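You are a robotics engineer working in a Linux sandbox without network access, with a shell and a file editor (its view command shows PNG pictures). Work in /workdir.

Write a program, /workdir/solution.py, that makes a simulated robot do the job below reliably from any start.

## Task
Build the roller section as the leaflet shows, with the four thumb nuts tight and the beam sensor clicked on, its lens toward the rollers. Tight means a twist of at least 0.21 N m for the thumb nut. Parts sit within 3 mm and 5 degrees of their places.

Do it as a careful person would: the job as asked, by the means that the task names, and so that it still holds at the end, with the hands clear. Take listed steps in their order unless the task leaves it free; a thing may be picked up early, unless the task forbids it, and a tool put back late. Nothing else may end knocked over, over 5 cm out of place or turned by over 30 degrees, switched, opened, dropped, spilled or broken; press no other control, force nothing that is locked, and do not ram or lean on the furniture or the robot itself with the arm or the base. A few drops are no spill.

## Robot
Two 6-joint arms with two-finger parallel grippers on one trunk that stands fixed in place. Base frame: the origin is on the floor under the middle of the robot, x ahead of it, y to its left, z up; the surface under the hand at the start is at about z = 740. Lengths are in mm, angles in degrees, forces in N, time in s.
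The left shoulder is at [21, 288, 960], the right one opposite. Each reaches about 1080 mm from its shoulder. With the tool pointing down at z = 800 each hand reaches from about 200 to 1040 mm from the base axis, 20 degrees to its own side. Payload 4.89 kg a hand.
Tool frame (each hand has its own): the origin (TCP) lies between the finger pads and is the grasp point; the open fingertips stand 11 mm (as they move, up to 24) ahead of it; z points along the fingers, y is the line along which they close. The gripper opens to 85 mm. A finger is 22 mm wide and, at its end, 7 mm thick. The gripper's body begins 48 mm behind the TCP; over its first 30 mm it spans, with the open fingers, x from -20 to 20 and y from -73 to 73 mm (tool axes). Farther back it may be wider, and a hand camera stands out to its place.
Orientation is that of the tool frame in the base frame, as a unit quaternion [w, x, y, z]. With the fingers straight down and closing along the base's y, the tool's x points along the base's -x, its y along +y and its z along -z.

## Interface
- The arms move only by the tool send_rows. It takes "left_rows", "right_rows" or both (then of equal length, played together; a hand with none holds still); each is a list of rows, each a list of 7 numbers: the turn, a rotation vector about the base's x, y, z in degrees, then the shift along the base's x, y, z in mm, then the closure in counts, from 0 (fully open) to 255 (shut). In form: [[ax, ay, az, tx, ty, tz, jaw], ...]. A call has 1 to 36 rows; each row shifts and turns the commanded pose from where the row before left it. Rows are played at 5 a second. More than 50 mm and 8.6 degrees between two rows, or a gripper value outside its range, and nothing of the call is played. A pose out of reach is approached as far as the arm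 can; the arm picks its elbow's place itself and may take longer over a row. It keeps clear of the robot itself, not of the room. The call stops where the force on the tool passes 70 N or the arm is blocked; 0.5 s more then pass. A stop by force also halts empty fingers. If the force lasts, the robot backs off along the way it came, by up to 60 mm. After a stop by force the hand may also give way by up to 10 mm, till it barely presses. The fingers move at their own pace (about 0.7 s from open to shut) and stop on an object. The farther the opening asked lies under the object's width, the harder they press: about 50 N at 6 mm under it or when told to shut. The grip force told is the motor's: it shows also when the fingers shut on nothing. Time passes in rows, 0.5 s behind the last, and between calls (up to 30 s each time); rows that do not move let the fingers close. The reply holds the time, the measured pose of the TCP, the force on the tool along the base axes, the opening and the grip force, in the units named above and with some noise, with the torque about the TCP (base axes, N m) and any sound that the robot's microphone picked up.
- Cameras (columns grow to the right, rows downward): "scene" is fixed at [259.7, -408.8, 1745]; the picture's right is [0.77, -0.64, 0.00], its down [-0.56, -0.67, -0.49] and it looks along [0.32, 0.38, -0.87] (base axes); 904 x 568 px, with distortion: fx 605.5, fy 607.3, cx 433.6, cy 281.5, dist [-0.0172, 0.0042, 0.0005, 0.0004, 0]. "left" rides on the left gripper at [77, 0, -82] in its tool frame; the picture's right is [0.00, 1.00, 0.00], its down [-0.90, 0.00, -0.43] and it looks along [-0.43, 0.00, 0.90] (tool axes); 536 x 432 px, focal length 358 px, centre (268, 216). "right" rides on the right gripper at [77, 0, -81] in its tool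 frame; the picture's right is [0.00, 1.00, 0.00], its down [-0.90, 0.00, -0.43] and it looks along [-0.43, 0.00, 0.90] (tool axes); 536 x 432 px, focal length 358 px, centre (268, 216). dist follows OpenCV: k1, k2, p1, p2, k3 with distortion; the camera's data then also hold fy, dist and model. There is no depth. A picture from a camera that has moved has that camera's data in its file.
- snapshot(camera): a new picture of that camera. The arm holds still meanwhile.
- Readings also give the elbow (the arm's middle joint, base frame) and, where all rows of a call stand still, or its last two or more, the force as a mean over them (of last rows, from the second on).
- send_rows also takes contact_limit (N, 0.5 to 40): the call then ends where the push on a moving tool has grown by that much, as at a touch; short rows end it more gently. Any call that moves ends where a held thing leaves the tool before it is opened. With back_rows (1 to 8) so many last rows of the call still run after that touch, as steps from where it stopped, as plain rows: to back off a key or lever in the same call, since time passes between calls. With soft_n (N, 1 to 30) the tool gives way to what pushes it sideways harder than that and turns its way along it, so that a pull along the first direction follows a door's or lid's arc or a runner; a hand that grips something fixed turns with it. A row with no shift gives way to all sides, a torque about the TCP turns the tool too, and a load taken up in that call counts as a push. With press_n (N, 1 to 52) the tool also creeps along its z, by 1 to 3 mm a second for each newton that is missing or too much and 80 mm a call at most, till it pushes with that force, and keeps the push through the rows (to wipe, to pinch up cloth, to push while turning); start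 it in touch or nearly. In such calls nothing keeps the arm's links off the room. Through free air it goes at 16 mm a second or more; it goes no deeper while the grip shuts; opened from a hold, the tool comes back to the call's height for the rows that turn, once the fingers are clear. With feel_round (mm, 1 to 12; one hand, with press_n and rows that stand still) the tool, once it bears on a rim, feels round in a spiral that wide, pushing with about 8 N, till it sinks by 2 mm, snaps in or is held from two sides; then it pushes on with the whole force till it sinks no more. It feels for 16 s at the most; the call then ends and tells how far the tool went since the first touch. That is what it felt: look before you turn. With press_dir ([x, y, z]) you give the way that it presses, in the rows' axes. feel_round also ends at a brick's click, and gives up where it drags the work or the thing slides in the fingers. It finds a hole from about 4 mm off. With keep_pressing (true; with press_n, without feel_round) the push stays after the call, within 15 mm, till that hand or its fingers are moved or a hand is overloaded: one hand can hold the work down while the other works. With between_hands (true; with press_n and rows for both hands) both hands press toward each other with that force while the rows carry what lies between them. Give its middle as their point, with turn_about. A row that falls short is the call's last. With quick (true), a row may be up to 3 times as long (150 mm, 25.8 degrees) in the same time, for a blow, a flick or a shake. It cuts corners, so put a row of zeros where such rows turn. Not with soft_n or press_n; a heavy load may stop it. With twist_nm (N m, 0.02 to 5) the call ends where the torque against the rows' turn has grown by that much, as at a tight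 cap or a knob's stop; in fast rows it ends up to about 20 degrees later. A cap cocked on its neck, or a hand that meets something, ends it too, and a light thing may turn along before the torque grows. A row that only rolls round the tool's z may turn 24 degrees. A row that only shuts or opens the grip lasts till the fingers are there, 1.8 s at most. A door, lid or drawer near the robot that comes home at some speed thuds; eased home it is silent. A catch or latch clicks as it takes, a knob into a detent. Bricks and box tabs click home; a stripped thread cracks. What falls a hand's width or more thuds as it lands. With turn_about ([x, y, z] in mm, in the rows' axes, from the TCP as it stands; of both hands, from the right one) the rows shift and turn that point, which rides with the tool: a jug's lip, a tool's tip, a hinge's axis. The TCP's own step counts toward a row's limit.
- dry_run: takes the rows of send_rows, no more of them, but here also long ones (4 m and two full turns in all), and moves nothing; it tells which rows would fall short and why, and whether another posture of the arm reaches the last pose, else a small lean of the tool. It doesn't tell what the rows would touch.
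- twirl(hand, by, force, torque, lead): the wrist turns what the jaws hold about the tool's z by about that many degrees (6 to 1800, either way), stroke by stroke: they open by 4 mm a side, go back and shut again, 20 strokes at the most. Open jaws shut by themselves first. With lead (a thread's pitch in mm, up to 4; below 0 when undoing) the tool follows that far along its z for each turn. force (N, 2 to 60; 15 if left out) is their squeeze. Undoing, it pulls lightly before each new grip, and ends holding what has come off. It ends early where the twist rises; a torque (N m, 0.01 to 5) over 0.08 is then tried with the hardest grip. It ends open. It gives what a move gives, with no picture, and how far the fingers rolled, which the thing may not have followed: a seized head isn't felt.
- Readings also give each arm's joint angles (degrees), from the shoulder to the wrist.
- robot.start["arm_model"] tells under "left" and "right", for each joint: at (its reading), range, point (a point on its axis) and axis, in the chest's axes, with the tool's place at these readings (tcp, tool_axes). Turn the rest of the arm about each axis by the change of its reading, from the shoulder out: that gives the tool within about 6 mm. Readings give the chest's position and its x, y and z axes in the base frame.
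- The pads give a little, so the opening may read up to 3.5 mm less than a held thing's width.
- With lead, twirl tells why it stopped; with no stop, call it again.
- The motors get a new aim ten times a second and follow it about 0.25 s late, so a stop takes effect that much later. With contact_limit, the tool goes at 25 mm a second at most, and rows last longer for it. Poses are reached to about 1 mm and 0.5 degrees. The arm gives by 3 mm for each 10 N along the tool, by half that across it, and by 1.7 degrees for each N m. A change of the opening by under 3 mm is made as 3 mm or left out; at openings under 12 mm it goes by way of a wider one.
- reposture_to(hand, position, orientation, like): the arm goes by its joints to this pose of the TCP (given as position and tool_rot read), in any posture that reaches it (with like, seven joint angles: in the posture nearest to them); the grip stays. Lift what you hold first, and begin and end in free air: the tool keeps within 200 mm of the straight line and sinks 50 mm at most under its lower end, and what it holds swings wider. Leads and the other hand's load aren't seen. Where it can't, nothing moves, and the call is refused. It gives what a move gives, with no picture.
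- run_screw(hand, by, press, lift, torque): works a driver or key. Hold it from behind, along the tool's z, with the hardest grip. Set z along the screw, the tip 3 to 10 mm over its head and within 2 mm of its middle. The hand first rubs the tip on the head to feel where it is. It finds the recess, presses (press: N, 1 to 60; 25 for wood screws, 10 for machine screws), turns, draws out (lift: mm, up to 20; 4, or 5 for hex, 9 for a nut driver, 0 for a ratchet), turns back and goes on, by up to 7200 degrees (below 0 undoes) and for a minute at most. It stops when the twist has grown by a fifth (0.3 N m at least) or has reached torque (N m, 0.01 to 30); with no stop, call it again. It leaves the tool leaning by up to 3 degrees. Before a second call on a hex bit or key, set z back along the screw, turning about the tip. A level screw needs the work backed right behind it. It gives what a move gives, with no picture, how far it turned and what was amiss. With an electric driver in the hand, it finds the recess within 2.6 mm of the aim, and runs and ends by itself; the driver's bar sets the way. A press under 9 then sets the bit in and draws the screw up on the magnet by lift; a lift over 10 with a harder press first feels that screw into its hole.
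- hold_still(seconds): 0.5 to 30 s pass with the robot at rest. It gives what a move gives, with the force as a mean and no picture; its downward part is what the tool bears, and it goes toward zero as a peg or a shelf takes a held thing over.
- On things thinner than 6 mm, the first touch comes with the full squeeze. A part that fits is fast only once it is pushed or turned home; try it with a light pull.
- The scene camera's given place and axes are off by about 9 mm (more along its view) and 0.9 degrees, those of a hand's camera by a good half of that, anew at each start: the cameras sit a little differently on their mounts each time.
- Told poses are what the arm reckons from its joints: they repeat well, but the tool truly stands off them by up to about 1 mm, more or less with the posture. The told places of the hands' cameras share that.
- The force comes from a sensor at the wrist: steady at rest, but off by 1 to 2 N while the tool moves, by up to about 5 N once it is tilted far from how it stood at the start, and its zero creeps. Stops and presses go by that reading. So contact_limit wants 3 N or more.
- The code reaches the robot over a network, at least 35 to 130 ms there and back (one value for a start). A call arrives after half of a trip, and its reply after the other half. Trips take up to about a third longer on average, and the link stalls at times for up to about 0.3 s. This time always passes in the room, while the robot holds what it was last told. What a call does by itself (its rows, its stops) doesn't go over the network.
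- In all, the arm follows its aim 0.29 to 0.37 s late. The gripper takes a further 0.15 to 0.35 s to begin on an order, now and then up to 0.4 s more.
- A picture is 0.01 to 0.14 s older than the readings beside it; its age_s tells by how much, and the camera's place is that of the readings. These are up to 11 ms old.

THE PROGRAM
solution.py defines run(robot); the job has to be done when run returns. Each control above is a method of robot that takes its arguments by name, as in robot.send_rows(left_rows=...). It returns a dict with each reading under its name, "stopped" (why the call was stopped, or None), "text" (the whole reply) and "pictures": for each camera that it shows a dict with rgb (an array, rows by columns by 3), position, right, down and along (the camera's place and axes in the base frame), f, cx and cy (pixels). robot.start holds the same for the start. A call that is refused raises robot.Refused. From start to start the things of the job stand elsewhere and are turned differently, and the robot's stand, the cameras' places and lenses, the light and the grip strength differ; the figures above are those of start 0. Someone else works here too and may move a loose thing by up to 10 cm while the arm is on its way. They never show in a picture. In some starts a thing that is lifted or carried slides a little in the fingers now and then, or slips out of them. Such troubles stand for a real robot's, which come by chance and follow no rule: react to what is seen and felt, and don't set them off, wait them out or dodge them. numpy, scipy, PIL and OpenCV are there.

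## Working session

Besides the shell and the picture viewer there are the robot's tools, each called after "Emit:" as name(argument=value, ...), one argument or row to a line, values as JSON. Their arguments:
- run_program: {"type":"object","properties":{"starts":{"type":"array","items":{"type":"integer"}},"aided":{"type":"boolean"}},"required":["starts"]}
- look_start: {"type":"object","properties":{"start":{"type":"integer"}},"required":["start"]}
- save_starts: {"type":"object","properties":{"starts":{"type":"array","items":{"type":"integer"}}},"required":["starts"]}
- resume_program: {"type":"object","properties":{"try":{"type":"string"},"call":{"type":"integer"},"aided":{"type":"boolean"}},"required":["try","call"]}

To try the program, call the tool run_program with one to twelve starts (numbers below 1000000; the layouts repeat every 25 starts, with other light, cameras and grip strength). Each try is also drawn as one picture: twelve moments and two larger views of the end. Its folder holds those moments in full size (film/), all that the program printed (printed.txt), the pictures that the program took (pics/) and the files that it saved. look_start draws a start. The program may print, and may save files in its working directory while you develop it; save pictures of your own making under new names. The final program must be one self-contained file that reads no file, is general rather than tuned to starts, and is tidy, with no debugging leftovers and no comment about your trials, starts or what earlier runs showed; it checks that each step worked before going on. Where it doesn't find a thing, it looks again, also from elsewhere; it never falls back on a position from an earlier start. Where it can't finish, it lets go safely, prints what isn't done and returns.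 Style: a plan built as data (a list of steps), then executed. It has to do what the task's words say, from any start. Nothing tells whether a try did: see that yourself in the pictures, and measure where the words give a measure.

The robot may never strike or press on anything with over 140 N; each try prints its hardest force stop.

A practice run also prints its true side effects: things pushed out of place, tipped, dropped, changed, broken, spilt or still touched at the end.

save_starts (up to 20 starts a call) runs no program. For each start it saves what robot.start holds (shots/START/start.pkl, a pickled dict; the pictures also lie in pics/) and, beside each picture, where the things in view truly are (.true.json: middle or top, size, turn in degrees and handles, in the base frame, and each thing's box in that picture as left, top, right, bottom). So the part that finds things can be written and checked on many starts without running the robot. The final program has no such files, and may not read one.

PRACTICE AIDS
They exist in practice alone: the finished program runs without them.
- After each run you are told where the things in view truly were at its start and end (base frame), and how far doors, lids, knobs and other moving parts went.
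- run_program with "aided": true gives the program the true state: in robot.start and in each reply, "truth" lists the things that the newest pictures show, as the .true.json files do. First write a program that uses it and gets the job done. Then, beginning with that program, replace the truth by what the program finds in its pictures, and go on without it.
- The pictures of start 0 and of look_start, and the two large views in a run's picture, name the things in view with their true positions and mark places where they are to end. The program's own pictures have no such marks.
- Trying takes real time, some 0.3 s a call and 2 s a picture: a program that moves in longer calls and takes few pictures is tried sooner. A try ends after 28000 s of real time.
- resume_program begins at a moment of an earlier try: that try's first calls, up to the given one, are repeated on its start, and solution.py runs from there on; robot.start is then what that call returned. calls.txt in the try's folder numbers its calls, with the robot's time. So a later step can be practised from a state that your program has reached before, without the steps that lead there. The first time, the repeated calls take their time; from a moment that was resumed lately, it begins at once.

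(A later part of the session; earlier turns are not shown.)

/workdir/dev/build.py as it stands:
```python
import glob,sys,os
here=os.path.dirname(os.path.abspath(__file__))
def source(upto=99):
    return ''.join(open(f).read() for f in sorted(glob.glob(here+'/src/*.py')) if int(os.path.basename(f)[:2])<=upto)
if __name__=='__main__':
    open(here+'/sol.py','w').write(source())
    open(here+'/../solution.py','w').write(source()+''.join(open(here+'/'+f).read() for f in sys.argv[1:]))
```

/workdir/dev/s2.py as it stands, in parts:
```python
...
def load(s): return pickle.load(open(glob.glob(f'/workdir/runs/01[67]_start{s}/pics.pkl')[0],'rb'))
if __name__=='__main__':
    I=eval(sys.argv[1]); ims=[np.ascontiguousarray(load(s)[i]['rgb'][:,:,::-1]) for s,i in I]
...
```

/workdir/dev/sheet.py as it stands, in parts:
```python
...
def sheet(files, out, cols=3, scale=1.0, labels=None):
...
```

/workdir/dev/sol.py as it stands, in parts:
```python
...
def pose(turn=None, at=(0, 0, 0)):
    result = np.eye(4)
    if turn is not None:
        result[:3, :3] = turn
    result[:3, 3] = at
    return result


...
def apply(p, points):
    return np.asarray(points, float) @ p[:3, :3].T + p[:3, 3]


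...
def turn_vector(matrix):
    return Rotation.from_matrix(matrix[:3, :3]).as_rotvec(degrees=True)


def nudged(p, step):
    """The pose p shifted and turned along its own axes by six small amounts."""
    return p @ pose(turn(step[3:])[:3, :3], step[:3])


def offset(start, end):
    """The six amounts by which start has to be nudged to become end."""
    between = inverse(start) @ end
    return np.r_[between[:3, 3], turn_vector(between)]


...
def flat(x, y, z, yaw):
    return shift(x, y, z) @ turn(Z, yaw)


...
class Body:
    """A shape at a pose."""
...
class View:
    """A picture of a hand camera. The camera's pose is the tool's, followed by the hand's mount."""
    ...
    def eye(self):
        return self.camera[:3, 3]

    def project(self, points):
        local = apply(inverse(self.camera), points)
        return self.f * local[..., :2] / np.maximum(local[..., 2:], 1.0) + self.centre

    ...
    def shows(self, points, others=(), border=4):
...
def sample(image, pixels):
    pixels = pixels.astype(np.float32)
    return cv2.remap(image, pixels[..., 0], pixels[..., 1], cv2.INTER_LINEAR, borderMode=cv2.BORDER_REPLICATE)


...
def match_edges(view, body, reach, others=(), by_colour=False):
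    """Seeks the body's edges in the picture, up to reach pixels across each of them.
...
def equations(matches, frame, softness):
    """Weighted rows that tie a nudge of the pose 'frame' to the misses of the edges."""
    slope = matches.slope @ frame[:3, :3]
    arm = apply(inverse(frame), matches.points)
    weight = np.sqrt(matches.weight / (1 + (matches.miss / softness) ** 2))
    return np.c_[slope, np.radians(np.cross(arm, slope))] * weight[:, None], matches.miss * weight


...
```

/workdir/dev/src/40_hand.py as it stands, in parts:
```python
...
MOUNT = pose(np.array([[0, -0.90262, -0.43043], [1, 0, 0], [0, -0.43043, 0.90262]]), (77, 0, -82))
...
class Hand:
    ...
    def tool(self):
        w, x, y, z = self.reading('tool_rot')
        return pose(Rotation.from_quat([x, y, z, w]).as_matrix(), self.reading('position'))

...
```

View /workdir/view/a.png

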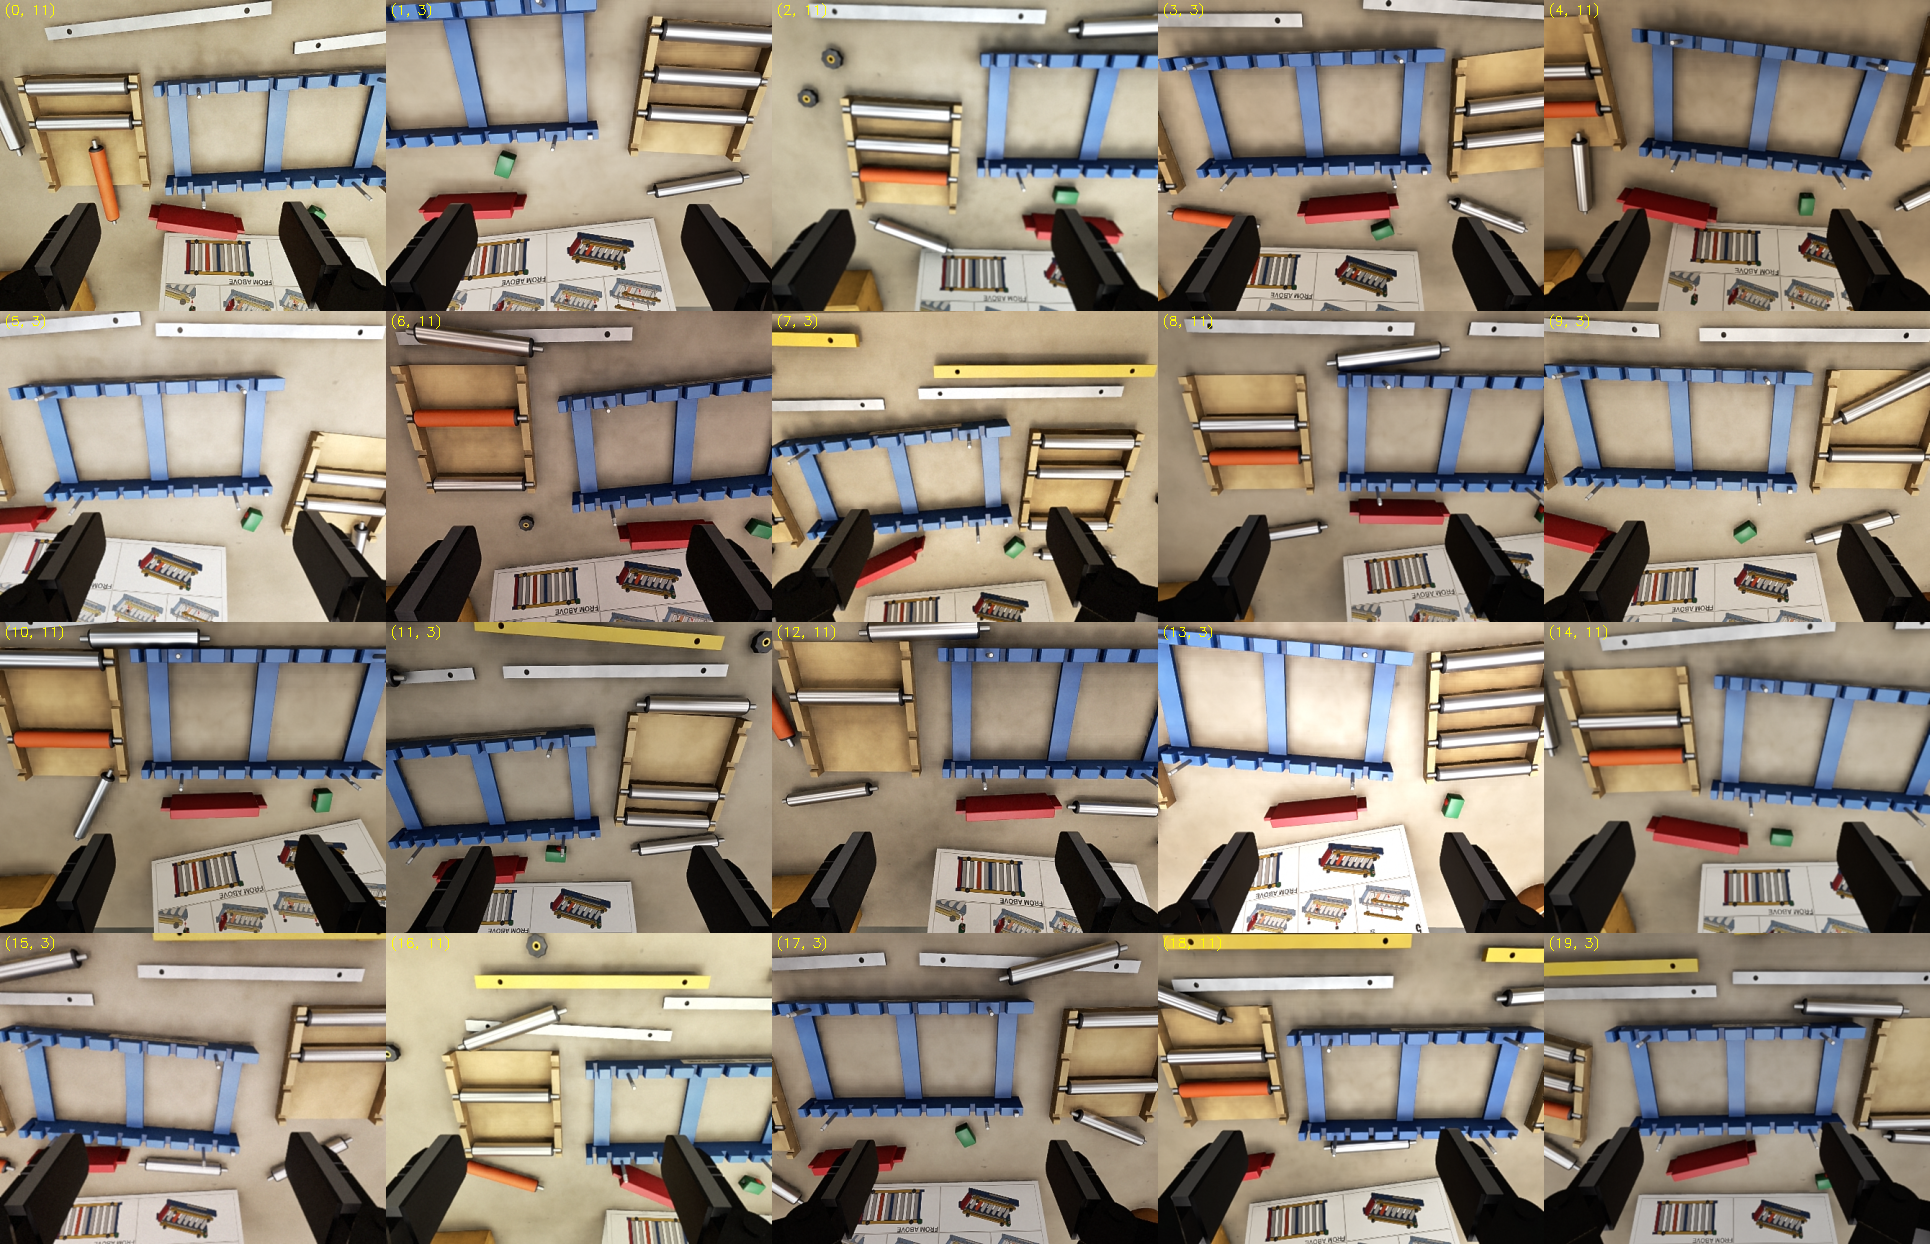

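```bash
cd /workdir/dev; cat > ds.py <<'E'
import pickle,glob,time,json,sys
from build import source
def load(s): return pickle.load(open(glob.glob(f'/workdir/runs/01[67]_start{s}/pics.pkl')[0],'rb'))
def truth(s,P=None):
    T={}
    for p in P or load(s):
        for t in p['truth']: T[(t['name'],*t['centre'])]=t
    for c in ('scene','left','right'):
        for t in json.load(open(f'/workdir/shots/{s}/pics/000_{c}.true.json'))['things']:
            if not any(k[0]==t['name'] and max(abs(a-b) for a,b in zip(k[1:],t['centre']))<3 for k in T): T[(t['name'],*t['centre'])]=t
    return list(T.values())
E
python3 - <<'E'
from ds import *
import collections,numpy as np
for s in range(20):
    T=truth(s); c=collections.Counter(t['name'] for t in T)
    print(s,{k[:6]:v for k,v in c.items()})
    if s<3: print([ (t['name'],t['centre'],t['size'],t['yaw']) for t in T if t['name'] not in ('lane roller','keeper bar','guide rail','thumb nut','brake roller')])
    print('   nuts',[t['centre'] for t in T if t['name']=='thumb nut'])
E
```

```text
0 {'roller': 1, 'lane r': 7, 'brake ': 1, 'keeper': 2, 'guide ': 2, 'end st': 1, 'thumb ': 3}
[('roller frame', [794.0, 9.0, 787.0], [380.0, 185.0, 95.0], -87.0), ('end stop', [967.0, -123.0, 768.0], [18.0, 182.0, 56.0], -11.0)]
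   nuts [[570.0, 439.0, 748.0], [756.0, 513.0, 748.0], [531.0, -243.0, 748.0]]
1 {'roller': 1, 'lane r': 7, 'brake ': 1, 'keeper': 2, 'guide ': 2, 'end st': 1, 'thumb ': 2}
[('roller frame', [712.0, -35.0, 787.0], [380.0, 185.0, 95.0], -87.0), ('end stop', [929.0, -58.0, 768.0], [18.0, 182.0, 56.0], -178.0)]
   nuts [[563.0, 414.0, 748.0], [496.0, 350.0, 748.0]]
2 {'roller': 1, 'lane r': 7, 'brake ': 1, 'keeper': 2, 'guide ': 2, 'end st': 1, 'thumb ': 2}
[('roller frame', [765.0, 85.0, 787.0], [380.0, 185.0, 95.0], -90.0), ('end stop', [976.0, 77.0, 768.0], [18.0, 182.0, 56.0], 175.0)]
   nuts [[557.0, 558.0, 748.0], [574.0, 471.0, 748.0]]
3 {'roller': 1, 'lane r': 7, 'brake ': 1, 'keeper': 2, 'guide ': 2, 'end st': 1, 'thumb ': 2}
   nuts [[525.0, 403.0, 748.0], [604.0, 563.0, 748.0]]
4 {'roller': 1, 'lane r': 7, 'brake ': 1, 'keeper': 2, 'guide ': 2, 'end st': 1, 'thumb ': 2}
   nuts [[633.0, 418.0, 748.0], [535.0, 284.0, 748.0]]
5 {'roller': 1, 'lane r': 7, 'brake ': 1, 'keeper': 2, 'guide ': 2, 'end st': 1, 'thumb ': 2}
   nuts [[619.0, 542.0, 748.0], [741.0, 554.0, 748.0]]
6 {'roller': 1, 'lane r': 7, 'brake ': 1, 'keeper': 2, 'guide ': 2, 'end st': 1, 'thumb ': 2}
   nuts [[602.0, 429.0, 748.0], [626.0, 544.0, 748.0]]
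7 {'roller': 1, 'lane r': 7, 'brake ': 1, 'keeper': 2, 'guide ': 2, 'end st': 1, 'thumb ': 2}
   nuts [[918.0, 511.0, 748.0], [739.0, 501.0, 748.0]]
8 {'roller': 1, 'lane r': 7, 'brake ': 1, 'keeper': 2, 'guide ': 2, 'end st': 1, 'thumb ': 2}
   nuts [[616.0, 414.0, 748.0], [534.0, 169.0, 748.0]]
9 {'roller': 1, 'lane r': 7, 'brake ': 1, 'keeper': 2, 'guide ': 2, 'end st': 1, 'thumb ': 2}
   nuts [[596.0, 491.0, 748.0], [542.0, 439.0, 748.0]]
10 {'roller': 1, 'lane r': 7, 'brake ': 1, 'keeper': 2, 'guide ': 2, 'end st': 1, 'thumb ': 3}
   nuts [[804.0, 456.0, 748.0], [570.0, 400.0, 748.0], [507.0, -456.0, 748.0]]
11 {'roller': 1, 'lane r': 7, 'brake ': 1, 'keeper': 2, 'guide ': 2, 'end st': 1, 'thumb ': 2}
   nuts [[630.0, 372.0, 748.0], [662.0, 476.0, 748.0]]
12 {'roller': 1, 'lane r': 7, 'brake ': 1, 'keeper': 2, 'guide ': 2, 'end st': 1, 'thumb ': 2}
   nuts [[622.0, 542.0, 748.0], [488.0, 410.0, 748.0]]
13 {'roller': 1, 'lane r': 7, 'brake ': 1, 'keeper': 2, 'guide ': 2, 'end st': 1, 'thumb ': 2}
   nuts [[480.0, 532.0, 748.0], [586.0, 498.0, 748.0]]
14 {'roller': 1, 'lane r': 7, 'brake ': 1, 'keeper': 2, 'guide ': 2, 'end st': 1, 'thumb ': 2}
   nuts [[523.0, 279.0, 748.0], [672.0, 519.0, 748.0]]
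15 {'roller': 1, 'lane r': 7, 'brake ': 1, 'keeper': 2, 'guide ': 2, 'end st': 1, 'thumb ': 2}
   nuts [[567.0, 202.0, 748.0], [676.0, 494.0, 748.0]]
16 {'roller': 1, 'lane r': 7, 'brake ': 1, 'keeper': 2, 'guide ': 2, 'end st': 1, 'thumb ': 2}
   nuts [[646.0, 582.0, 748.0], [722.0, 525.0, 748.0]]
17 {'roller': 1, 'lane r': 7, 'brake ': 1, 'keeper': 2, 'guide ': 2, 'end st': 1, 'thumb ': 2}
   nuts [[540.0, 443.0, 748.0], [592.0, 430.0, 748.0]]
18 {'roller': 1, 'lane r': 7, 'brake ': 1, 'keeper': 2, 'guide ': 2, 'end st': 1, 'thumb ': 3}
   nuts [[586.0, 347.0, 748.0], [817.0, 425.0, 748.0], [604.0, -432.0, 748.0]]
19 {'roller': 1, 'lane r': 7, 'brake ': 1, 'keeper': 2, 'guide ': 2, 'end st': 1, 'thumb ': 3}
   nuts [[617.0, 515.0, 748.0], [788.0, 578.0, 748.0], [599.0, -308.0, 748.0]]
```

View /workdir/start0/pics/000_scene.png

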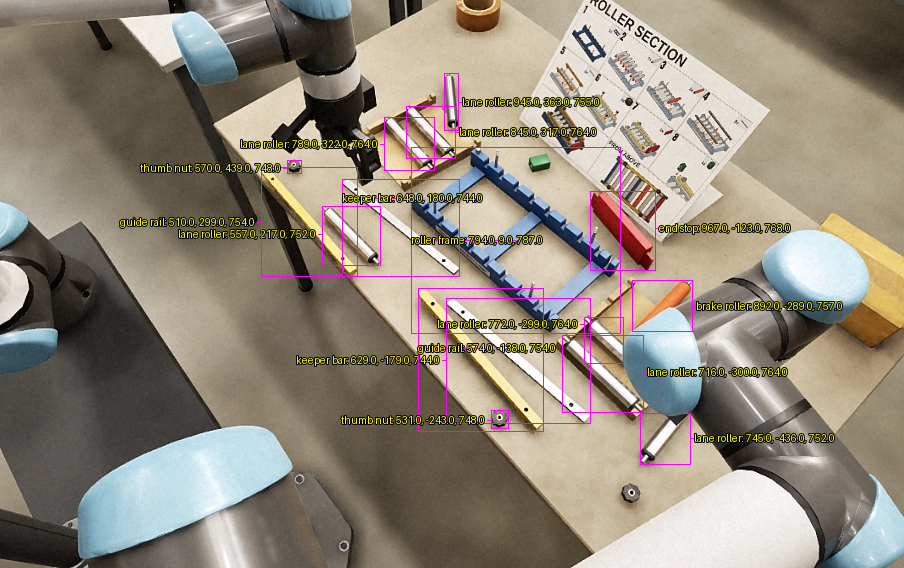

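```bash
cd /workdir/dev; cat > c1.py <<'E'
from ds import *
exec(source(40))
np.set_printoptions(precision=2, suppress=True, linewidth=170)
class H:
    def __init__(s,n): s.name=n; s.mount=MOUNT.copy()
def mk(P):
    hs={n:H(n) for n in('left','right')}; V=[]
    for p in P:
        axes=Rotation.from_matrix(np.stack([p[k] for k in('right','down','along')],1)).as_matrix()
        V.append(View(p,pose(axes@MOUNT[:3,:3].T,p['tcp']),p['width'],hs[p['name']]))
    return V,hs
def bundle(V,fr,h,reaches=(8,8,5,5,3,3,2,2,2),jit=(0.3,0.03)):
    told=[v.tool.copy() for v in V]
    for reach in reaches:
        n=12+6*len(V); A=np.zeros((n,n)); b=np.zeros(n); rs=[]
        for i,v in enumerate(V):
            m=match_edges(v,fr,reach); soft=reach/5
            J1,r=equations(m,fr.pose,soft); J2,_=equations(m,v.camera,soft); J3,_=equations(m,v.tool,soft)
            J=np.c_[J1,-J2,-J3]; idx=np.r_[0:12,12+6*i:18+6*i]
            A[np.ix_(idx,idx)]+=J.T@J; b[idx]+=J.T@r
            w=1/np.repeat(jit,3)**2*(10 if reach>4 else 1)
            A[idx[12:],idx[12:]]+=w; b[idx[12:]]-=w*offset(told[i],v.tool)
            rs.append(np.median(np.abs(m.miss[m.weight>.5])) if len(m.miss) else 0)
        A+=np.eye(n)*1e-3
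        d=np.linalg.solve(A,b)
        fr.pose=nudged(fr.pose,d[:6]); h.mount=nudged(h.mount,d[6:12])
        for i,v in enumerate(V): v.tool=nudged(v.tool,d[12+6*i:18+6*i])
    return np.array(rs)
if __name__=='__main__':
  out={}
  for s in range(20):
    P=load(s); V,hs=mk(P); T=truth(s,P); f=[t for t in T if t['name']=='roller frame'][0]
    for n,o in (('left',0),('right',8)):
        fr=Body('frame',flat(*f['centre'][:2],740,f['yaw'])); t0=time.time()
        rs=bundle([V[o+i] for i in (3,4,5,6,7)],fr,hs[n])
        out[s,n]=hs[n].mount
        print(s,n[0],'f %.0f'%V[o].f,offset(MOUNT,hs[n].mount),(fr.at-[*f['centre'][:2],740]).round(1),(turn_vector(fr.pose)-[0,0,f['yaw']]).round(2),'%.2f %.1fs'%(rs.mean(),time.time()-t0))
  pickle.dump(out,open('mounts.pkl','wb'))
E
python3 c1.py
```

```text
0 l f 358 [ 3.15  1.65 -5.05 -0.23 -0.18  0.  ] [0.4 1.  0.5] [ 0.06 -0.01 -0.27] 0.27 0.4s
0 r f 358 [ 1.99  0.25 -4.17 -0.22 -0.09  0.54] [-0.3  0.5  0.7] [ 0.02  0.08 -0.33] 0.27 0.3s
1 l f 358 [ 0.35  4.46  5.78  0.1   0.16 -0.46] [-0.1  1.5  3.3] [0.17 0.36 0.14] 0.48 0.3s
1 r f 358 [-1.38 -1.9   6.87  0.32 -0.11  0.15] [-0.3  0.1 -0.3] [ 0.02  0.   -0.33] 0.30 0.3s
2 l f 358 [-0.17 -4.72  3.41  0.06  0.13 -0.04] [ 0.1 -0.4 -1.4] [-0.05 -0.1  -0.37] 0.27 0.4s
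2 r f 358 [ 5.12 -1.08  7.63 -0.1  -0.02  0.13] [ 0.1  0.5 -2.1] [ 0.16 -0.31 -0.38] 0.40 0.4s
3 l f 358 [-1.24 -4.59  5.33 -0.4  -0.53 -0.16] [-0.9  0.1 -0.7] [-0.04  0.03  0.01] 0.27 0.4s
3 r f 358 [ 0.67  1.98  4.19 -0.36 -0.54 -0.05] [-0.6  0.6 -1.8] [ 0.14 -0.    0.06] 0.34 0.3s
4 l f 358 [-2.41 -0.72  5.08  0.44  0.03  0.04] [-0.7  0.6  0.4] [-0.08  0.11  0.51] 0.26 0.4s
4 r f 358 [ 0.84 -3.88 -2.32 -0.28 -0.52  0.1 ] [-0.4  0.9 -2.7] [0.05 0.18 0.53] 0.31 0.4s
5 l f 358 [-3.25  2.39  1.63  0.18  0.16  0.38] [ 0.2 -0.6 -0.1] [ 0.   -0.1  -0.16] 0.27 0.4s
5 r f 358 [-4.97  5.05  2.22  0.64 -0.23  0.42] [ 0.6 -1.5  2.5] [-0.01 -0.19 -0.37] 0.42 0.4s
6 l f 358 [ 0.52 -1.36 -4.46 -0.14  0.38 -0.42] [-0.2  1.   1.3] [ 0.15 -0.01  0.  ] 0.27 0.4s
6 r f 358 [-1.54  1.38  7.84  0.12 -0.11  0.49] [ 0.4 -0.5  2.6] [ 0.05 -0.21 -0.22] 0.47 0.4s
7 l f 358 [ 2.11  0.63 -6.75 -0.35  0.22  0.63] [ 0.5 -0.9 -2.2] [ 0.1  -0.03 -0.3 ] 0.27 0.4s
7 r f 358 [-1.18  1.33  4.05  0.24  0.04  0.61] [ 3.1  2.8 -6.4] [ 0.25 -0.66 -1.1 ] 0.79 0.3s
8 l f 358 [-2.81 -5.91 -0.38 -0.11  0.42  0.03] [ 0.  -0.1 -0.8] [ 0.03 -0.06 -0.15] 0.30 0.3s
8 r f 358 [-3.75 -1.17 -5.8  -0.21  0.21  0.16] [-0.3  0.8 -0.8] [ 0.04 -0.04 -0.04] 0.29 0.3s
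9 l f 358 [ 2.33 -3.29  3.54  0.2  -1.09 -0.49] [-1.3  0.2 -2.2] [ 0.12 -0.17 -0.17] 0.36 0.4s
9 r f 358 [ 0.01 -0.3  -2.3  -0.47 -0.31  0.38] [-0.5 -0.2 -0.9] [-0.06  0.05 -0.08] 0.26 0.4s
10 l f 358 [ 0.55 -4.61 -0.78  0.22 -0.16  0.63] [-0.  -0.6 -7.5] [-0.1  -0.19 -0.32] 0.63 0.4s
10 r f 358 [-1.14 -3.42  4.68  0.37 -0.47 -0.33] [ 0.1  0.3 -7.2] [0.06 0.19 0.14] 0.61 0.4s
11 l f 358 [ 3.33  4.36 -6.25  0.23 -0.99  0.82] [-0.8  0.4  8.1] [ 0.04  0.08 -1.07] 0.78 0.4s
11 r f 358 [-2.08 -2.08  3.85  0.19  0.29 -0.2 ] [ 0.4 -0.2  1.5] [ 0.32 -0.22 -0.28] 0.45 0.4s
12 l f 358 [ 0.47  3.44  3.02  0.42  0.4  -0.66] [-0.1  0.4 -1.5] [-0.26  0.29  0.34] 0.50 0.4s
12 r f 358 [-1.18 -2.34 -4.16 -0.1   0.3  -0.01] [-0.4 -0.7  0.1] [-0.15  0.03  0.03] 0.28 0.4s
13 l f 358 [ 0.88 -2.32 -2.54  0.09 -0.09 -0.11] [ 0.3 -0.  -0.1] [-0.06  0.02  0.16] 0.27 0.4s
13 r f 358 [-2.06  3.81 -4.79  0.24 -0.13  0.68] [-0.2 -0.8  1.2] [-0.1   0.04  0.16] 0.27 0.4s
14 l f 358 [ 4.    1.93 -2.84  0.01  0.04 -0.12] [-0.3  0.8  1.9] [-0.04  0.01 -0.09] 0.26 0.3s
14 r f 358 [ 0.2   5.69  5.68  0.49 -0.   -0.27] [-0.8  0.   3.4] [ 0.11 -0.25 -0.11] 0.33 0.4s
15 l f 358 [ 1.98  5.72  3.98  0.26 -0.08  0.49] [ 0.1 -0.3  2. ] [-0.08 -0.2   0.33] 0.44 0.4s
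15 r f 358 [ 2.04  1.53 -3.43  0.38 -0.02  0.  ] [ 0.9 -0.3  4.5] [0.32 0.11 0.44] 0.53 0.4s
16 l f 358 [-0.8   1.07  1.6  -0.27 -0.45  0.02] [ 0.7 -0.6  0.4] [-0.02 -0.06 -0.06] 0.25 0.4s
16 r f 358 [ 0.5   0.12  0.2  -0.18  0.54 -0.51] [-2.   1.2  1. ] [-0.11 -1.22  0.02] 0.64 0.4s
17 l f 358 [ 0.97 -6.34  0.41  0.2  -0.14 -0.12] [  0.2  -1.8 -12.2] [-0.35 -0.13  0.37] 0.47 0.4s
17 r f 358 [ 2.1   0.93 -9.81  0.36 -0.31  0.02] [ 0.4 -1.2  0.8] [-0.03 -0.05  0.47] 0.29 0.4s
18 l f 358 [ 2.51  2.28  0.23  0.05 -0.34 -0.32] [ 1.   0.1 -0.8] [-0.15 -0.08  0.46] 0.25 0.4s
18 r f 358 [ 0.46  2.19 -1.55 -0.44  0.57  0.2 ] [-0.2  0.8  3.3] [ 0.04 -0.56  0.14] 0.64 0.4s
19 l f 358 [  4.02   4.81 -10.49  -0.46   0.04   0.75] [-0.1  1.6  6. ] [-0.12 -0.31  0.17] 0.47 0.3s
19 r f 358 [ 1.55 -0.51  4.04  0.15 -0.15 -0.29] [-0.   0.8  0.4] [ 0.11  0.03 -0.07] 0.29 0.3s
```

```bash
cd /workdir/dev; cat > c2.py <<'E'
from c1 import *
M=pickle.load(open('mounts.pkl','rb'))
def body(t):
    k={'roller frame':'frame'}.get(t['name'],t['name']); c=t['centre']
    if k=='frame': return Body(k,flat(c[0],c[1],740,t['yaw']))
    return Body(k,flat(*c,t['yaw']+(90 if k=='end stop' else 0)))
if __name__=='__main__':
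  for s in range(20):
    P=load(s); V,hs=mk(P); T=truth(s,P)
    for n in hs: hs[n].mount=M[s,n]
    W=[]
    for v in V:
        g=np.stack(np.meshgrid(np.arange(540,1000,10.),np.arange(-600,600,10.),[740]),-1).reshape(-1,3)
        px=v.project(g[v.shows(g)]); W.append(np.median(sample(v.smooth,px[None])[0],0))
    W=np.array(W)
    print(s,sorted({t['foot_top_z'][0] for t in T if t['name'] in('keeper bar','roller frame','guide rail')}),'L',W[:5,1].round(),(W[1]/W[1,1]),'R',W[8:13,1].round(),(W[9]/W[9,1]))
E
python3 c2.py
```

```text
0 [740.0] L [181. 197. 199. 202. 197.] [1.08 1.   0.85] R [173. 184. 193. 171. 184.] [1.09 1.   0.81]
1 [740.0] L [177. 180. 170. 172. 150.] [1.08 1.   0.86] R [168. 139. 145. 149. 146.] [1.14 1.   0.82]
2 [740.0] L [164. 152. 156. 152. 152.] [1.1  1.   0.81] R [184. 183. 179. 179. 180.] [1.07 1.   0.85]
3 [740.0] L [183. 151. 150. 139. 123.] [1.13 1.   0.82] R [131. 140. 132. 131. 126.] [1.12 1.   0.83]
4 [740.0] L [148. 155. 144. 130. 147.] [1.12 1.   0.8 ] R [145. 118. 125. 120. 110.] [1.21 1.   0.76]
5 [740.0] L [199. 209. 200. 194. 198.] [1.05 1.   0.91] R [180. 164. 151. 172. 169.] [1.08 1.   0.85]
6 [740.0] L [110.  99. 104.  90.  86.] [1.11 1.   0.86] R [138. 126. 124. 119. 119.] [1.19 1.   0.82]
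7 [740.0] L [174. 176. 184. 170. 127.] [1.12 1.   0.79] R [163. 156. 162. 163. 149.] [1.08 1.   0.83]
8 [740.0] L [158. 157. 142. 125. 128.] [1.1  1.   0.82] R [144. 138. 146. 140. 134.] [1.12 1.   0.82]
9 [740.0] L [182. 177. 163. 166. 159.] [1.1  1.   0.83] R [146. 145. 137. 151. 133.] [1.11 1.   0.85]
10 [740.0] L [153. 154. 144. 131. 135.] [1.14 1.   0.81] R [136. 142. 137. 134. 127.] [1.12 1.   0.8 ]
11 [740.0] L [160. 144. 148. 121. 144.] [1.1  1.   0.84] R [194. 169. 150. 154. 157.] [1.07 1.   0.87]
12 [740.0] L [139. 149. 125. 132. 122.] [1.11 1.   0.81] R [161. 146. 126. 130. 129.] [1.14 1.   0.82]
13 [740.0] L [234. 214. 208. 215. 212.] [1.07 1.   0.9 ] R [218. 196. 199. 203. 202.] [1.1  1.   0.84]
14 [740.0] L [164. 163. 146. 139. 150.] [1.09 1.   0.88] R [162. 152. 162. 149. 152.] [1.11 1.   0.83]
15 [740.0] L [185. 180. 166. 165. 166.] [1.1  1.   0.88] R [180. 159. 155. 162. 154.] [1.13 1.   0.84]
16 [740.0] L [177. 177. 167. 188. 154.] [1.04 1.   0.9 ] R [172. 198. 165. 200. 163.] [1.06 1.   0.83]
17 [740.0] L [167. 161. 152. 130. 149.] [1.11 1.   0.86] R [106.  98.  92. 100.  94.] [1.13 1.   0.83]
18 [740.0] L [155. 166. 168. 157. 130.] [1.08 1.   0.85] R [186. 154. 144. 154. 147.] [1.11 1.   0.84]
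19 [740.0] L [167. 138. 142. 129. 156.] [1.09 1.   0.88] R [165. 154. 150. 147. 151.] [1.11 1.   0.84]
```

```bash
cd /workdir/dev; cat > c3.py <<'E'
from c2 import *
import collections
def white(v):
    g=np.stack(np.meshgrid(np.arange(540,1000,10.),np.arange(-600,600,10.),[740]),-1).reshape(-1,3)
    px=v.project(g[v.shows(g)]); return np.median(sample(v.smooth,px[None])[0],0)
R=np.random.default_rng(0)
tops={'frame':lambda n:np.c_[R.choice([-160,0,160],n)+R.uniform(-8,8,n),R.uniform(-50,50,n),np.full(n,12)],
'guide rail':lambda n:np.c_[R.uniform(-110,110,n),R.uniform(-3,3,n),np.full(n,14)],
'keeper bar':lambda n:np.c_[R.uniform(-110,110,n),R.uniform(-3,3,n),np.full(n,4)],
'end stop':lambda n:np.c_[R.uniform(-60,60,n),R.uniform(-4,4,n),R.uniform(-10,20,n)],
'brake roller':lambda n:np.c_[R.uniform(-60,60,n),R.uniform(-8,8,n),np.full(n,0)],
'lane roller':lambda n:np.c_[R.uniform(-60,60,n),R.uniform(-10,10,n),np.full(n,0)],
'thumb nut':lambda n:np.c_[R.choice([-8,8],n),R.uniform(-4,4,n),np.full(n,7)]}
D=collections.defaultdict(list)
for s in range(20):
    P=load(s); V,hs=mk(P); T=truth(s,P)
    for n in hs: hs[n].mount=M[s,n]
    for v in V:
        w=white(v)
        for t in T:
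            b=body(t); pts=apply(b.pose,tops[b.kind](40)); pts=pts[v.shows(pts)]
            if len(pts)>25:
                c=sample(v.smooth,v.project(pts)[None])[0]/w
                mx=c.max(1)+.08
                f=np.c_[c.mean(1),(c[:,0]-c[:,1])/mx,(c[:,1]-c[:,2])/mx]
                D[b.kind].append(np.median(f,0))
                if b.kind=='lane roller': D['roller lo'].append(np.percentile(f,10,0)); D['roller hi'].append(np.percentile(f,90,0))
        g=np.c_[R.uniform(540,1000,400),R.uniform(-600,600,400),np.full(400,740)]; g=g[v.shows(g)]
        c=sample(v.smooth,v.project(g)[None])[0]/w; mx=c.max(1)+.08
        D['all']+=list(np.c_[c.mean(1),(c[:,0]-c[:,1])/mx,(c[:,1]-c[:,2])/mx])
for k,a in D.items():
    a=np.array(a); q=np.percentile(a,[1,10,50,90,99],0); print('%-13s'%k,len(a),'lum',q[:,0],'r-g',q[:,1],'g-b',q[:,2])
E
python3 c3.py
```

```text
lane roller   592 lum [0.51 0.72 1.16 1.47 1.74] r-g [-0.1  -0.08 -0.05  0.02  0.11] g-b [-0.2  -0.16 -0.12 -0.03  0.11]
roller lo     592 lum [0.13 0.4  0.55 0.75 1.05] r-g [-0.12 -0.09 -0.06 -0.02  0.03] g-b [-0.3  -0.18 -0.13 -0.08  0.01]
roller hi     592 lum [0.71 1.1  1.51 1.81 2.  ] r-g [-0.07 -0.02  0.05  0.12  0.22] g-b [-0.15 -0.08  0.02  0.15  0.28]
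keeper bar    155 lum [0.85 1.18 1.4  1.64 1.86] r-g [-0.1  -0.08 -0.06 -0.02  0.03] g-b [-0.18 -0.16 -0.12 -0.07 -0.03]
guide rail    112 lum [0.85 1.04 1.16 1.34 1.42] r-g [-0.07 -0.03  0.02  0.08  0.12] g-b [0.05 0.2  0.34 0.47 0.5 ]
thumb nut     107 lum [0.18 0.49 0.6  0.76 1.2 ] r-g [-0.06 -0.04 -0.02  0.02  0.08] g-b [-0.15 -0.13 -0.08  0.03  0.17]
all           44947 lum [0.14 0.37 1.01 1.21 1.55] r-g [-0.22 -0.15  0.    0.1   0.68] g-b [-0.5  -0.3   0.    0.15  0.34]
frame         167 lum [0.98 1.02 1.09 1.17 1.24] r-g [-0.22 -0.2  -0.17 -0.14 -0.11] g-b [-0.4  -0.38 -0.32 -0.24 -0.19]
brake roller  85 lum [0.43 0.55 0.78 0.87 1.09] r-g [0.11 0.34 0.45 0.52 0.58] g-b [0.15 0.17 0.18 0.21 0.23]
end stop      116 lum [0.16 0.18 0.24 0.34 0.78] r-g [0.47 0.62 0.73 0.79 0.81] g-b [-0.09 -0.03 -0.01  0.01  0.03]
```

```bash
cd /workdir/dev; cat > c4.py <<'E'
from c2 import *
def white(v):
    g=np.stack(np.meshgrid(np.arange(540,1000,10.),np.arange(-600,600,10.),[740]),-1).reshape(-1,3)
    px=v.project(g[v.shows(g)]); return np.median(sample(v.smooth,px[None])[0],0)
def mosaic(V,z,fn,res=2.):
    g=np.stack(np.meshgrid(np.arange(420,1300,res)[::-1],np.arange(-760,760,res)[::-1],[z],indexing='ij'),-1)[:,:,0]
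    S=0;W=0
    for v in V:
        ok=v.shows(g.reshape(-1,3)).reshape(g.shape[:2]); d=g-v.eye; w=ok*(np.abs(d[...,2])/np.linalg.norm(d,axis=2))**12
        S=S+sample(fn(v),v.project(g))*w[...,None]; W=W+w
    return S/(W[...,None]+1e-9)
if __name__=='__main__':
  ims=[]
  for s in eval(sys.argv[1]):
    P=load(s); V,hs=mk(P)
    for n in hs: hs[n].mount=M[s,n]
    V=V[:5]+V[8:13]
    m=mosaic(V,752,lambda v:(v.smooth/white(v)*[165,150,126]).astype(np.float32))
    ims.append(np.clip(m,0,255)[:,:,::-1].astype(np.uint8))
  from sheet import sheet
  sheet(ims,'../view/a.png',2,1.2,[str(s) for s in eval(sys.argv[1])])
E
time python3 c4.py "[13,6,5,8]"
```

```text
real	0m3.286s
user	0m5.664s
sys	0m0.339s
```

View /workdir/view/a.png

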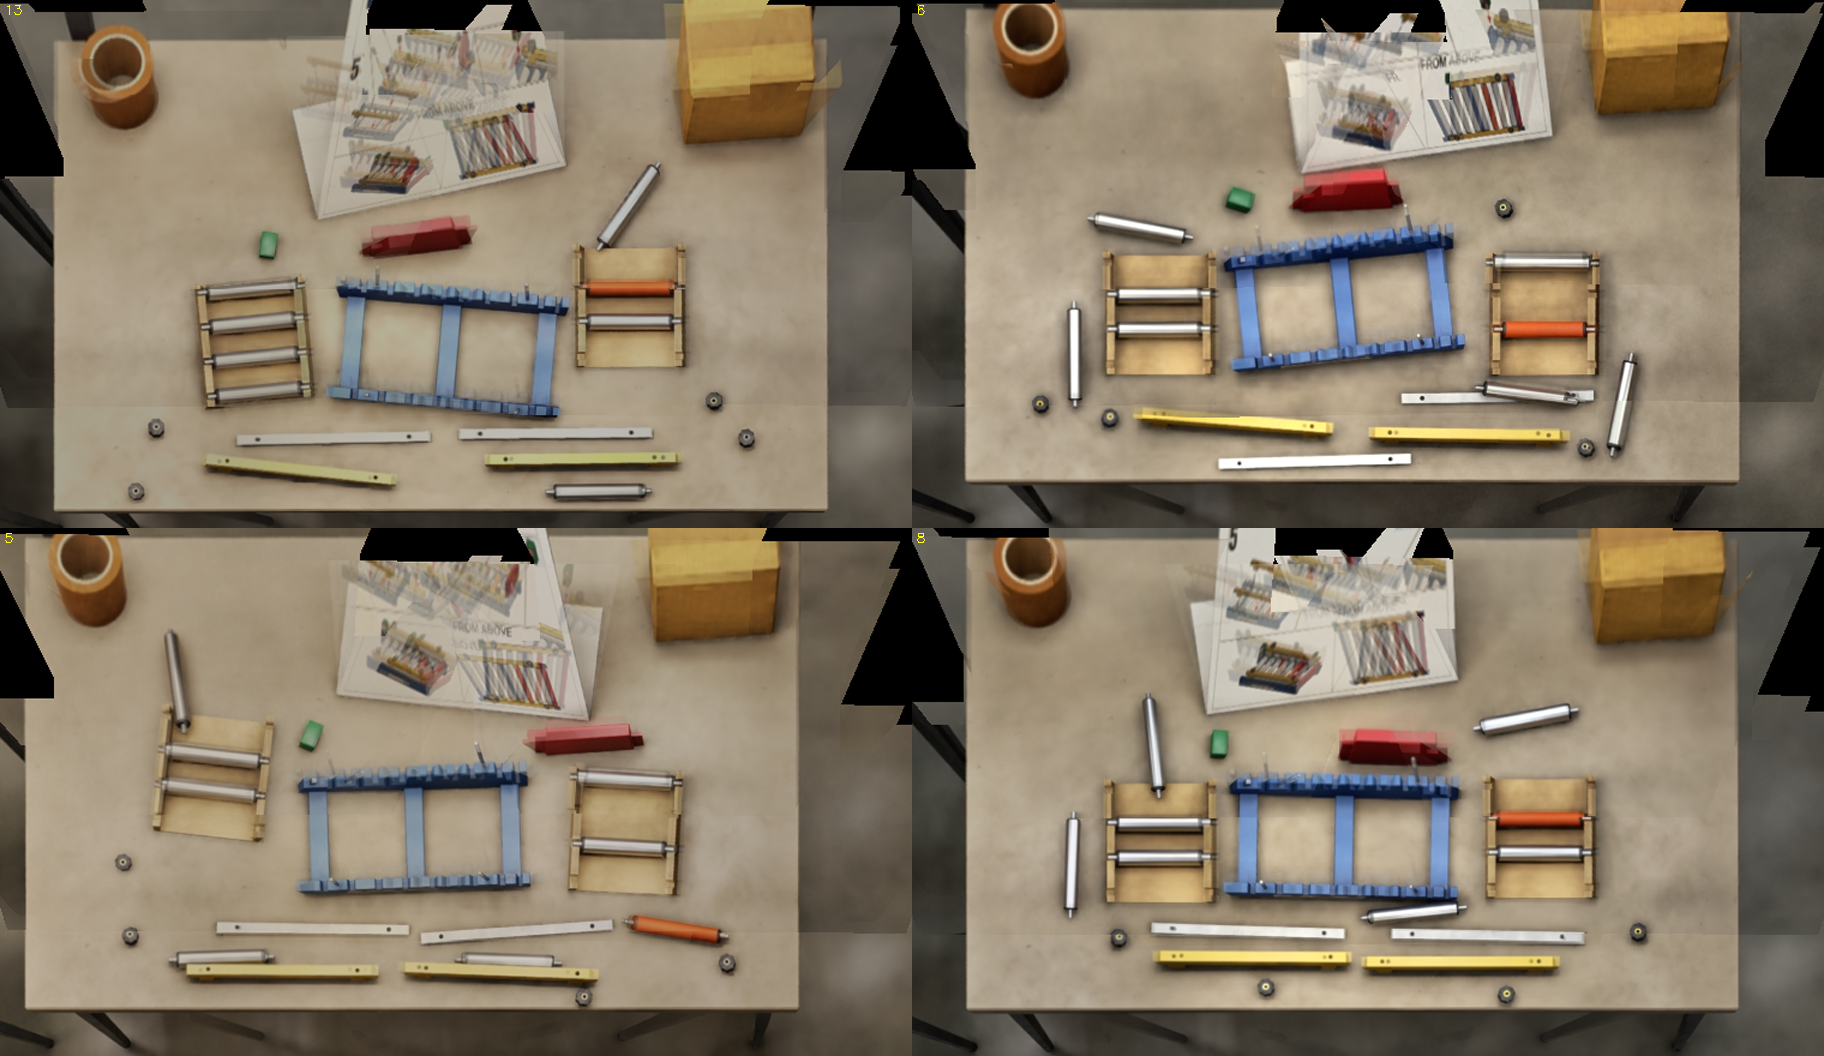

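```bash
cd /workdir/dev; python3 - <<'E'
import pickle
s=pickle.load(open('../shots/0/start.pkl','rb'))
print(s['arm_model']['left']['range'], s['arm_model']['left']['at']); print(s['arm_model']['right']['range']); print(s.keys())
for k in range(20):
    s=pickle.load(open(f'../shots/{k}/start.pkl','rb')); print(k,s['chest position'],s['left_position'],s['right_position'],s['left_tool_rot'])
E
head -30 ../runs/016_start0/log.txt | cut -c1-220; cat x13.py
```

```text
[[-170.0, 170.0], [-95.0, 112.0], [0.0, 0.0], [2.0, 164.0], [-66.0, 273.0], [-170.0, 170.0], [-175.0, 175.0]] [16.26, 8.0, 0.0, 94.3, 102.34, 90.03, 16.31]
[[-170.0, 170.0], [-95.0, 112.0], [0.0, 0.0], [2.0, 164.0], [-66.0, 273.0], [-170.0, 170.0], [-175.0, 175.0]]
dict_keys(['stopped', 'text', 'time_s', 'left_position', 'left_tool_rot', 'left_contact_force', 'left_ft_torque', 'left_grip_width', 'left_grip_force', 'left_joint angles', 'left_elbow', 'right_position', 'right_tool_rot', 'right_contact_force', 'right_ft_torque', 'right_grip_width', 'right_grip_force', 'right_joint angles', 'right_elbow', 'chest position', 'chest axes', 'pictures', 'arm_model'])
0 [-0.3, -0.2, 960.0] [543.2, 139.5, 1055.4] [648.5, -417.8, 1045.3] [0.0, 0.0, 1.0, 0.0]
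1 [0.0, -0.0, 959.9] [555.2, 76.5, 1070.8] [603.5, -418.2, 1015.7] [0.0, 0.0, 1.0, 0.0]
2 [-0.1, -0.0, 960.0] [626.4, 267.6, 1041.3] [636.2, -401.3, 1039.5] [0.0, 0.0, 1.0, 0.0]
3 [0.1, 0.1, 959.9] [675.2, 299.7, 1071.2] [628.4, -259.6, 1019.6] [0.0, 0.0, 1.0, 0.0]
4 [0.0, 0.2, 960.0] [473.8, 15.1, 1098.8] [574.5, -396.4, 1117.6] [0.0, 0.0, 1.0, 0.0]
5 [0.2, -0.2, 960.1] [526.4, 192.4, 1093.5] [657.9, -291.5, 1094.0] [0.0, 0.0, 1.0, 0.0]
6 [-0.1, 0.0, 959.9] [632.9, 211.4, 1088.1] [641.9, -298.1, 1040.2] [0.0, 0.001, 1.0, 0.0]
7 [-0.0, -0.0, 959.9] [530.7, 182.0, 1022.4] [578.6, -271.3, 1019.0] [0.0, 0.0, 1.0, 0.001]
8 [0.1, 0.1, 960.0] [587.8, 285.9, 1013.6] [616.6, -262.6, 1064.6] [0.0, 0.0, 1.0, 0.0]
9 [-0.1, 0.1, 959.9] [513.0, 226.3, 1055.9] [644.1, -379.4, 1020.3] [0.0, 0.0, 1.0, 0.0]
10 [-0.1, -0.0, 960.0] [548.5, 114.4, 1088.2] [567.2, -350.7, 1078.5] [-0.001, 0.0, 1.0, 0.0]
11 [0.0, 0.1, 959.8] [573.5, 183.3, 1094.7] [510.6, -316.0, 1058.3] [-0.001, 0.0, 1.0, 0.0]
12 [-0.0, 0.1, 959.9] [601.6, 125.0, 1050.0] [677.3, -335.9, 1032.1] [0.0, 0.001, 1.0, 0.0]
13 [0.1, -0.1, 960.0] [553.0, 92.1, 1029.9] [567.2, -421.8, 1064.5] [0.0, 0.0, 1.0, 0.0]
14 [0.1, 0.1, 960.0] [591.8, 186.8, 1049.0] [554.7, -261.1, 1101.8] [0.0, 0.0, 1.0, 0.0]
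15 [0.0, -0.2, 960.1] [534.7, 167.9, 1088.4] [631.9, -283.9, 1014.1] [0.0, 0.0, 1.0, 0.0]
16 [0.1, -0.2, 959.9] [528.7, 185.8, 1060.3] [497.4, -258.0, 1090.1] [0.0, 0.0, 1.0, 0.0]
17 [0.1, -0.0, 959.8] [540.6, 147.8, 1111.8] [667.4, -404.2, 1105.3] [0.0, 0.0, 1.0, 0.0]
18 [-0.2, 0.1, 960.1] [545.2, 132.8, 1031.5] [643.9, -337.8, 1033.6] [0.0, 0.0, 1.0, -0.001]
19 [0.0, 0.0, 959.9] [653.1, 314.4, 1063.2] [631.4, -242.7, 1118.2] [0.0, 0.0, 1.0, 0.0]
send_ r [   0.     0.    -0.1 -198.5  -62.2   54.7]  -> [450.1, -479.9, 1099.3] t 1.8 F [0.0, -0.3, 0.3] T [0.05, 0.01, 0.0] w 85.3 0.0
send_ l [  0.    0.    0.  -93.1 340.6  44.5]  -> [450.2, 480.6, 1100.4] t 4.4 F [-0.2, -0.6, -0.1] T [0.08, -0.04, 0.0] w 85.3 0.1
  snap 0 left
[468.65 -28.6    0.  ] [-28.7 -16.4   0.  110.1  93.7  89.9 -28.6]
send_ l [  0.    0.    0.  289.8  -0.6 -10.4]  -> [740.1, 478.9, 1089.3] t 6.9 F [-0.8, -0.1, -0.1] T [0.0, -0.12, 0.01] w 85.3 0.0
  snap 1 left
[680.38 -16.37   0.  ] [-16.3  24.7   0.   67.4  92.1  90.  -16.2]
send_ l [   0.   -10.     0.   139.9 -148.9  -49.3]  -> [880.1, 330.2, 1040.1] t 9.1 F [-0.3, 0.4, 0.2] T [-0.05, -0.06, -0.01] w 85.3 0.1
  snap 2 left
[737.61  -3.22  -0.57] [ -3.2  41.6   0.   50.9 102.3  89.6  -3.1]
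send_ l [  -0.1    9.9   -0.1 -160.1 -200.2   29.9]  -> [719.6, 130.4, 1070.1] t 11.4 F [0.0, 0.4, -0.2] T [-0.05, 0.0, -0.01] w 85.3 0.0
  snap 3 left
[703.01  12.99   0.  ] [13.  30.4  0.  61.8 92.5 90.1 12.8]
send_ l [  -0.1    0.3    0.3 -249.6   -0.4   29.9]  -> [470.0, 129.9, 1099.9] t 13.7 F [0.6, 0.1, 0.2] T [-0.02, 0.07, 0.01] w 85.3 0.0
  snap 4 left
[541.73  19.76   0.  ] [19.7 -0.8  0.  97.  96.2 89.8 19.8]
send_ l [   0.2   -0.1   -0.1  273.6  -71.  -140.1]  -> [743.2, 58.5, 960.0] t 16.6 F [0.5, 0.07, 0.24] T [-0.05, -0.05, 0.0] w 85.3 0.0
  snap 5 left
[704.33  17.84   0.  ] [ 17.8  40.8   0.   60.9 101.6  89.8  17.9]
send_ l [ -6.2   8.5  74.7   4.1 -17.    5.3]  -> [748.2, 41.6, 965.1] t 19.9 F [-0.44, 0.1, -0.19] T [-0.05, -0.05, 0.0] w 85.3 0.0
  snap 6 left
[707.39  90.87 -10.  ] [ 15.9  41.4   0.   59.6 101.   80.3  91. ]
send_ l [  -0.2  -40.  -145.7  -24.3  118.   -32.5]  -> [723.5, 159.5, 932.6] t 25.1 F [-1.0, 0.01, 0.12] T [-0.03, -0.14, 0.05] w 85.3 0.2
  snap 7 left
[585.71 -69.79 -18.86] [  4.2  29.2   0.   88.6 124.6  71.5 -69.4]
send_ l [  12.9   16.8   74.  -273.5  320.5  167.4]  -> [449.3, 479.0, 1099.7] t 28.2 F [0.5, -0.3, 0.0] T [0.04, 0.07, 0.01] w 85.3 0.0
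send_ r [ 0.   0.  -0.1 -0.2 -0.7  0.6]  -> [449.5, -479.8, 1100.6] t 29.4 F [0.3, 0.1, 0.2] T [-0.01, 0.04, -0.01] w 85.3 0.1
  snap 8 right
[468.61  28.55   0.  ] [-28.7 -16.5   0.  110.1  93.7  90.  -28.7]
send_ r [  0.    0.   -0.1 290.5  -0.2 -10.6]  -> [740.5, -480.3, 1089.6] t 32.1 F [-0.2, 0.0, 0.2] T [0.01, -0.03, -0.01] w 85.3 0.0

def run(robot):
    link=Link(robot); H=[Hand(link,'left'),Hand(link,'right')]
    fr=[t for t in robot.start['truth'] if t['name']=='roller frame'][0]; F=flat(*fr['centre'][:2],740,fr['yaw'])
    park=lambda h: pointing((450,480*h.side,1100))
    H[1].go(park(H[1]))
    for h in H:
        for x,y,z,p in ((450,480,1100,0),(740,480,1090,0),(880,330,1040,10),(720,130,1070,0),(470,130,1100,0)):
            g=pointing((x,y*h.side,z),0,p); h.go(g,rest=1); h.snap(); say(np.array(h.posture(g)),h.reading('joint angles'))
        for yaw,pitch,y in ((0,0,0),(75,-10,-40),(-75,20,-40)):
            g=h.pulled_in(h.looking_at(apply(F,[-50*h.side,y,40]),290,yaw*h.side,pitch)); h.go(g,rest=2); h.snap(); say(np.array(h.posture(g)),h.reading('joint angles'))
        h.go(park(h))
    done()
```

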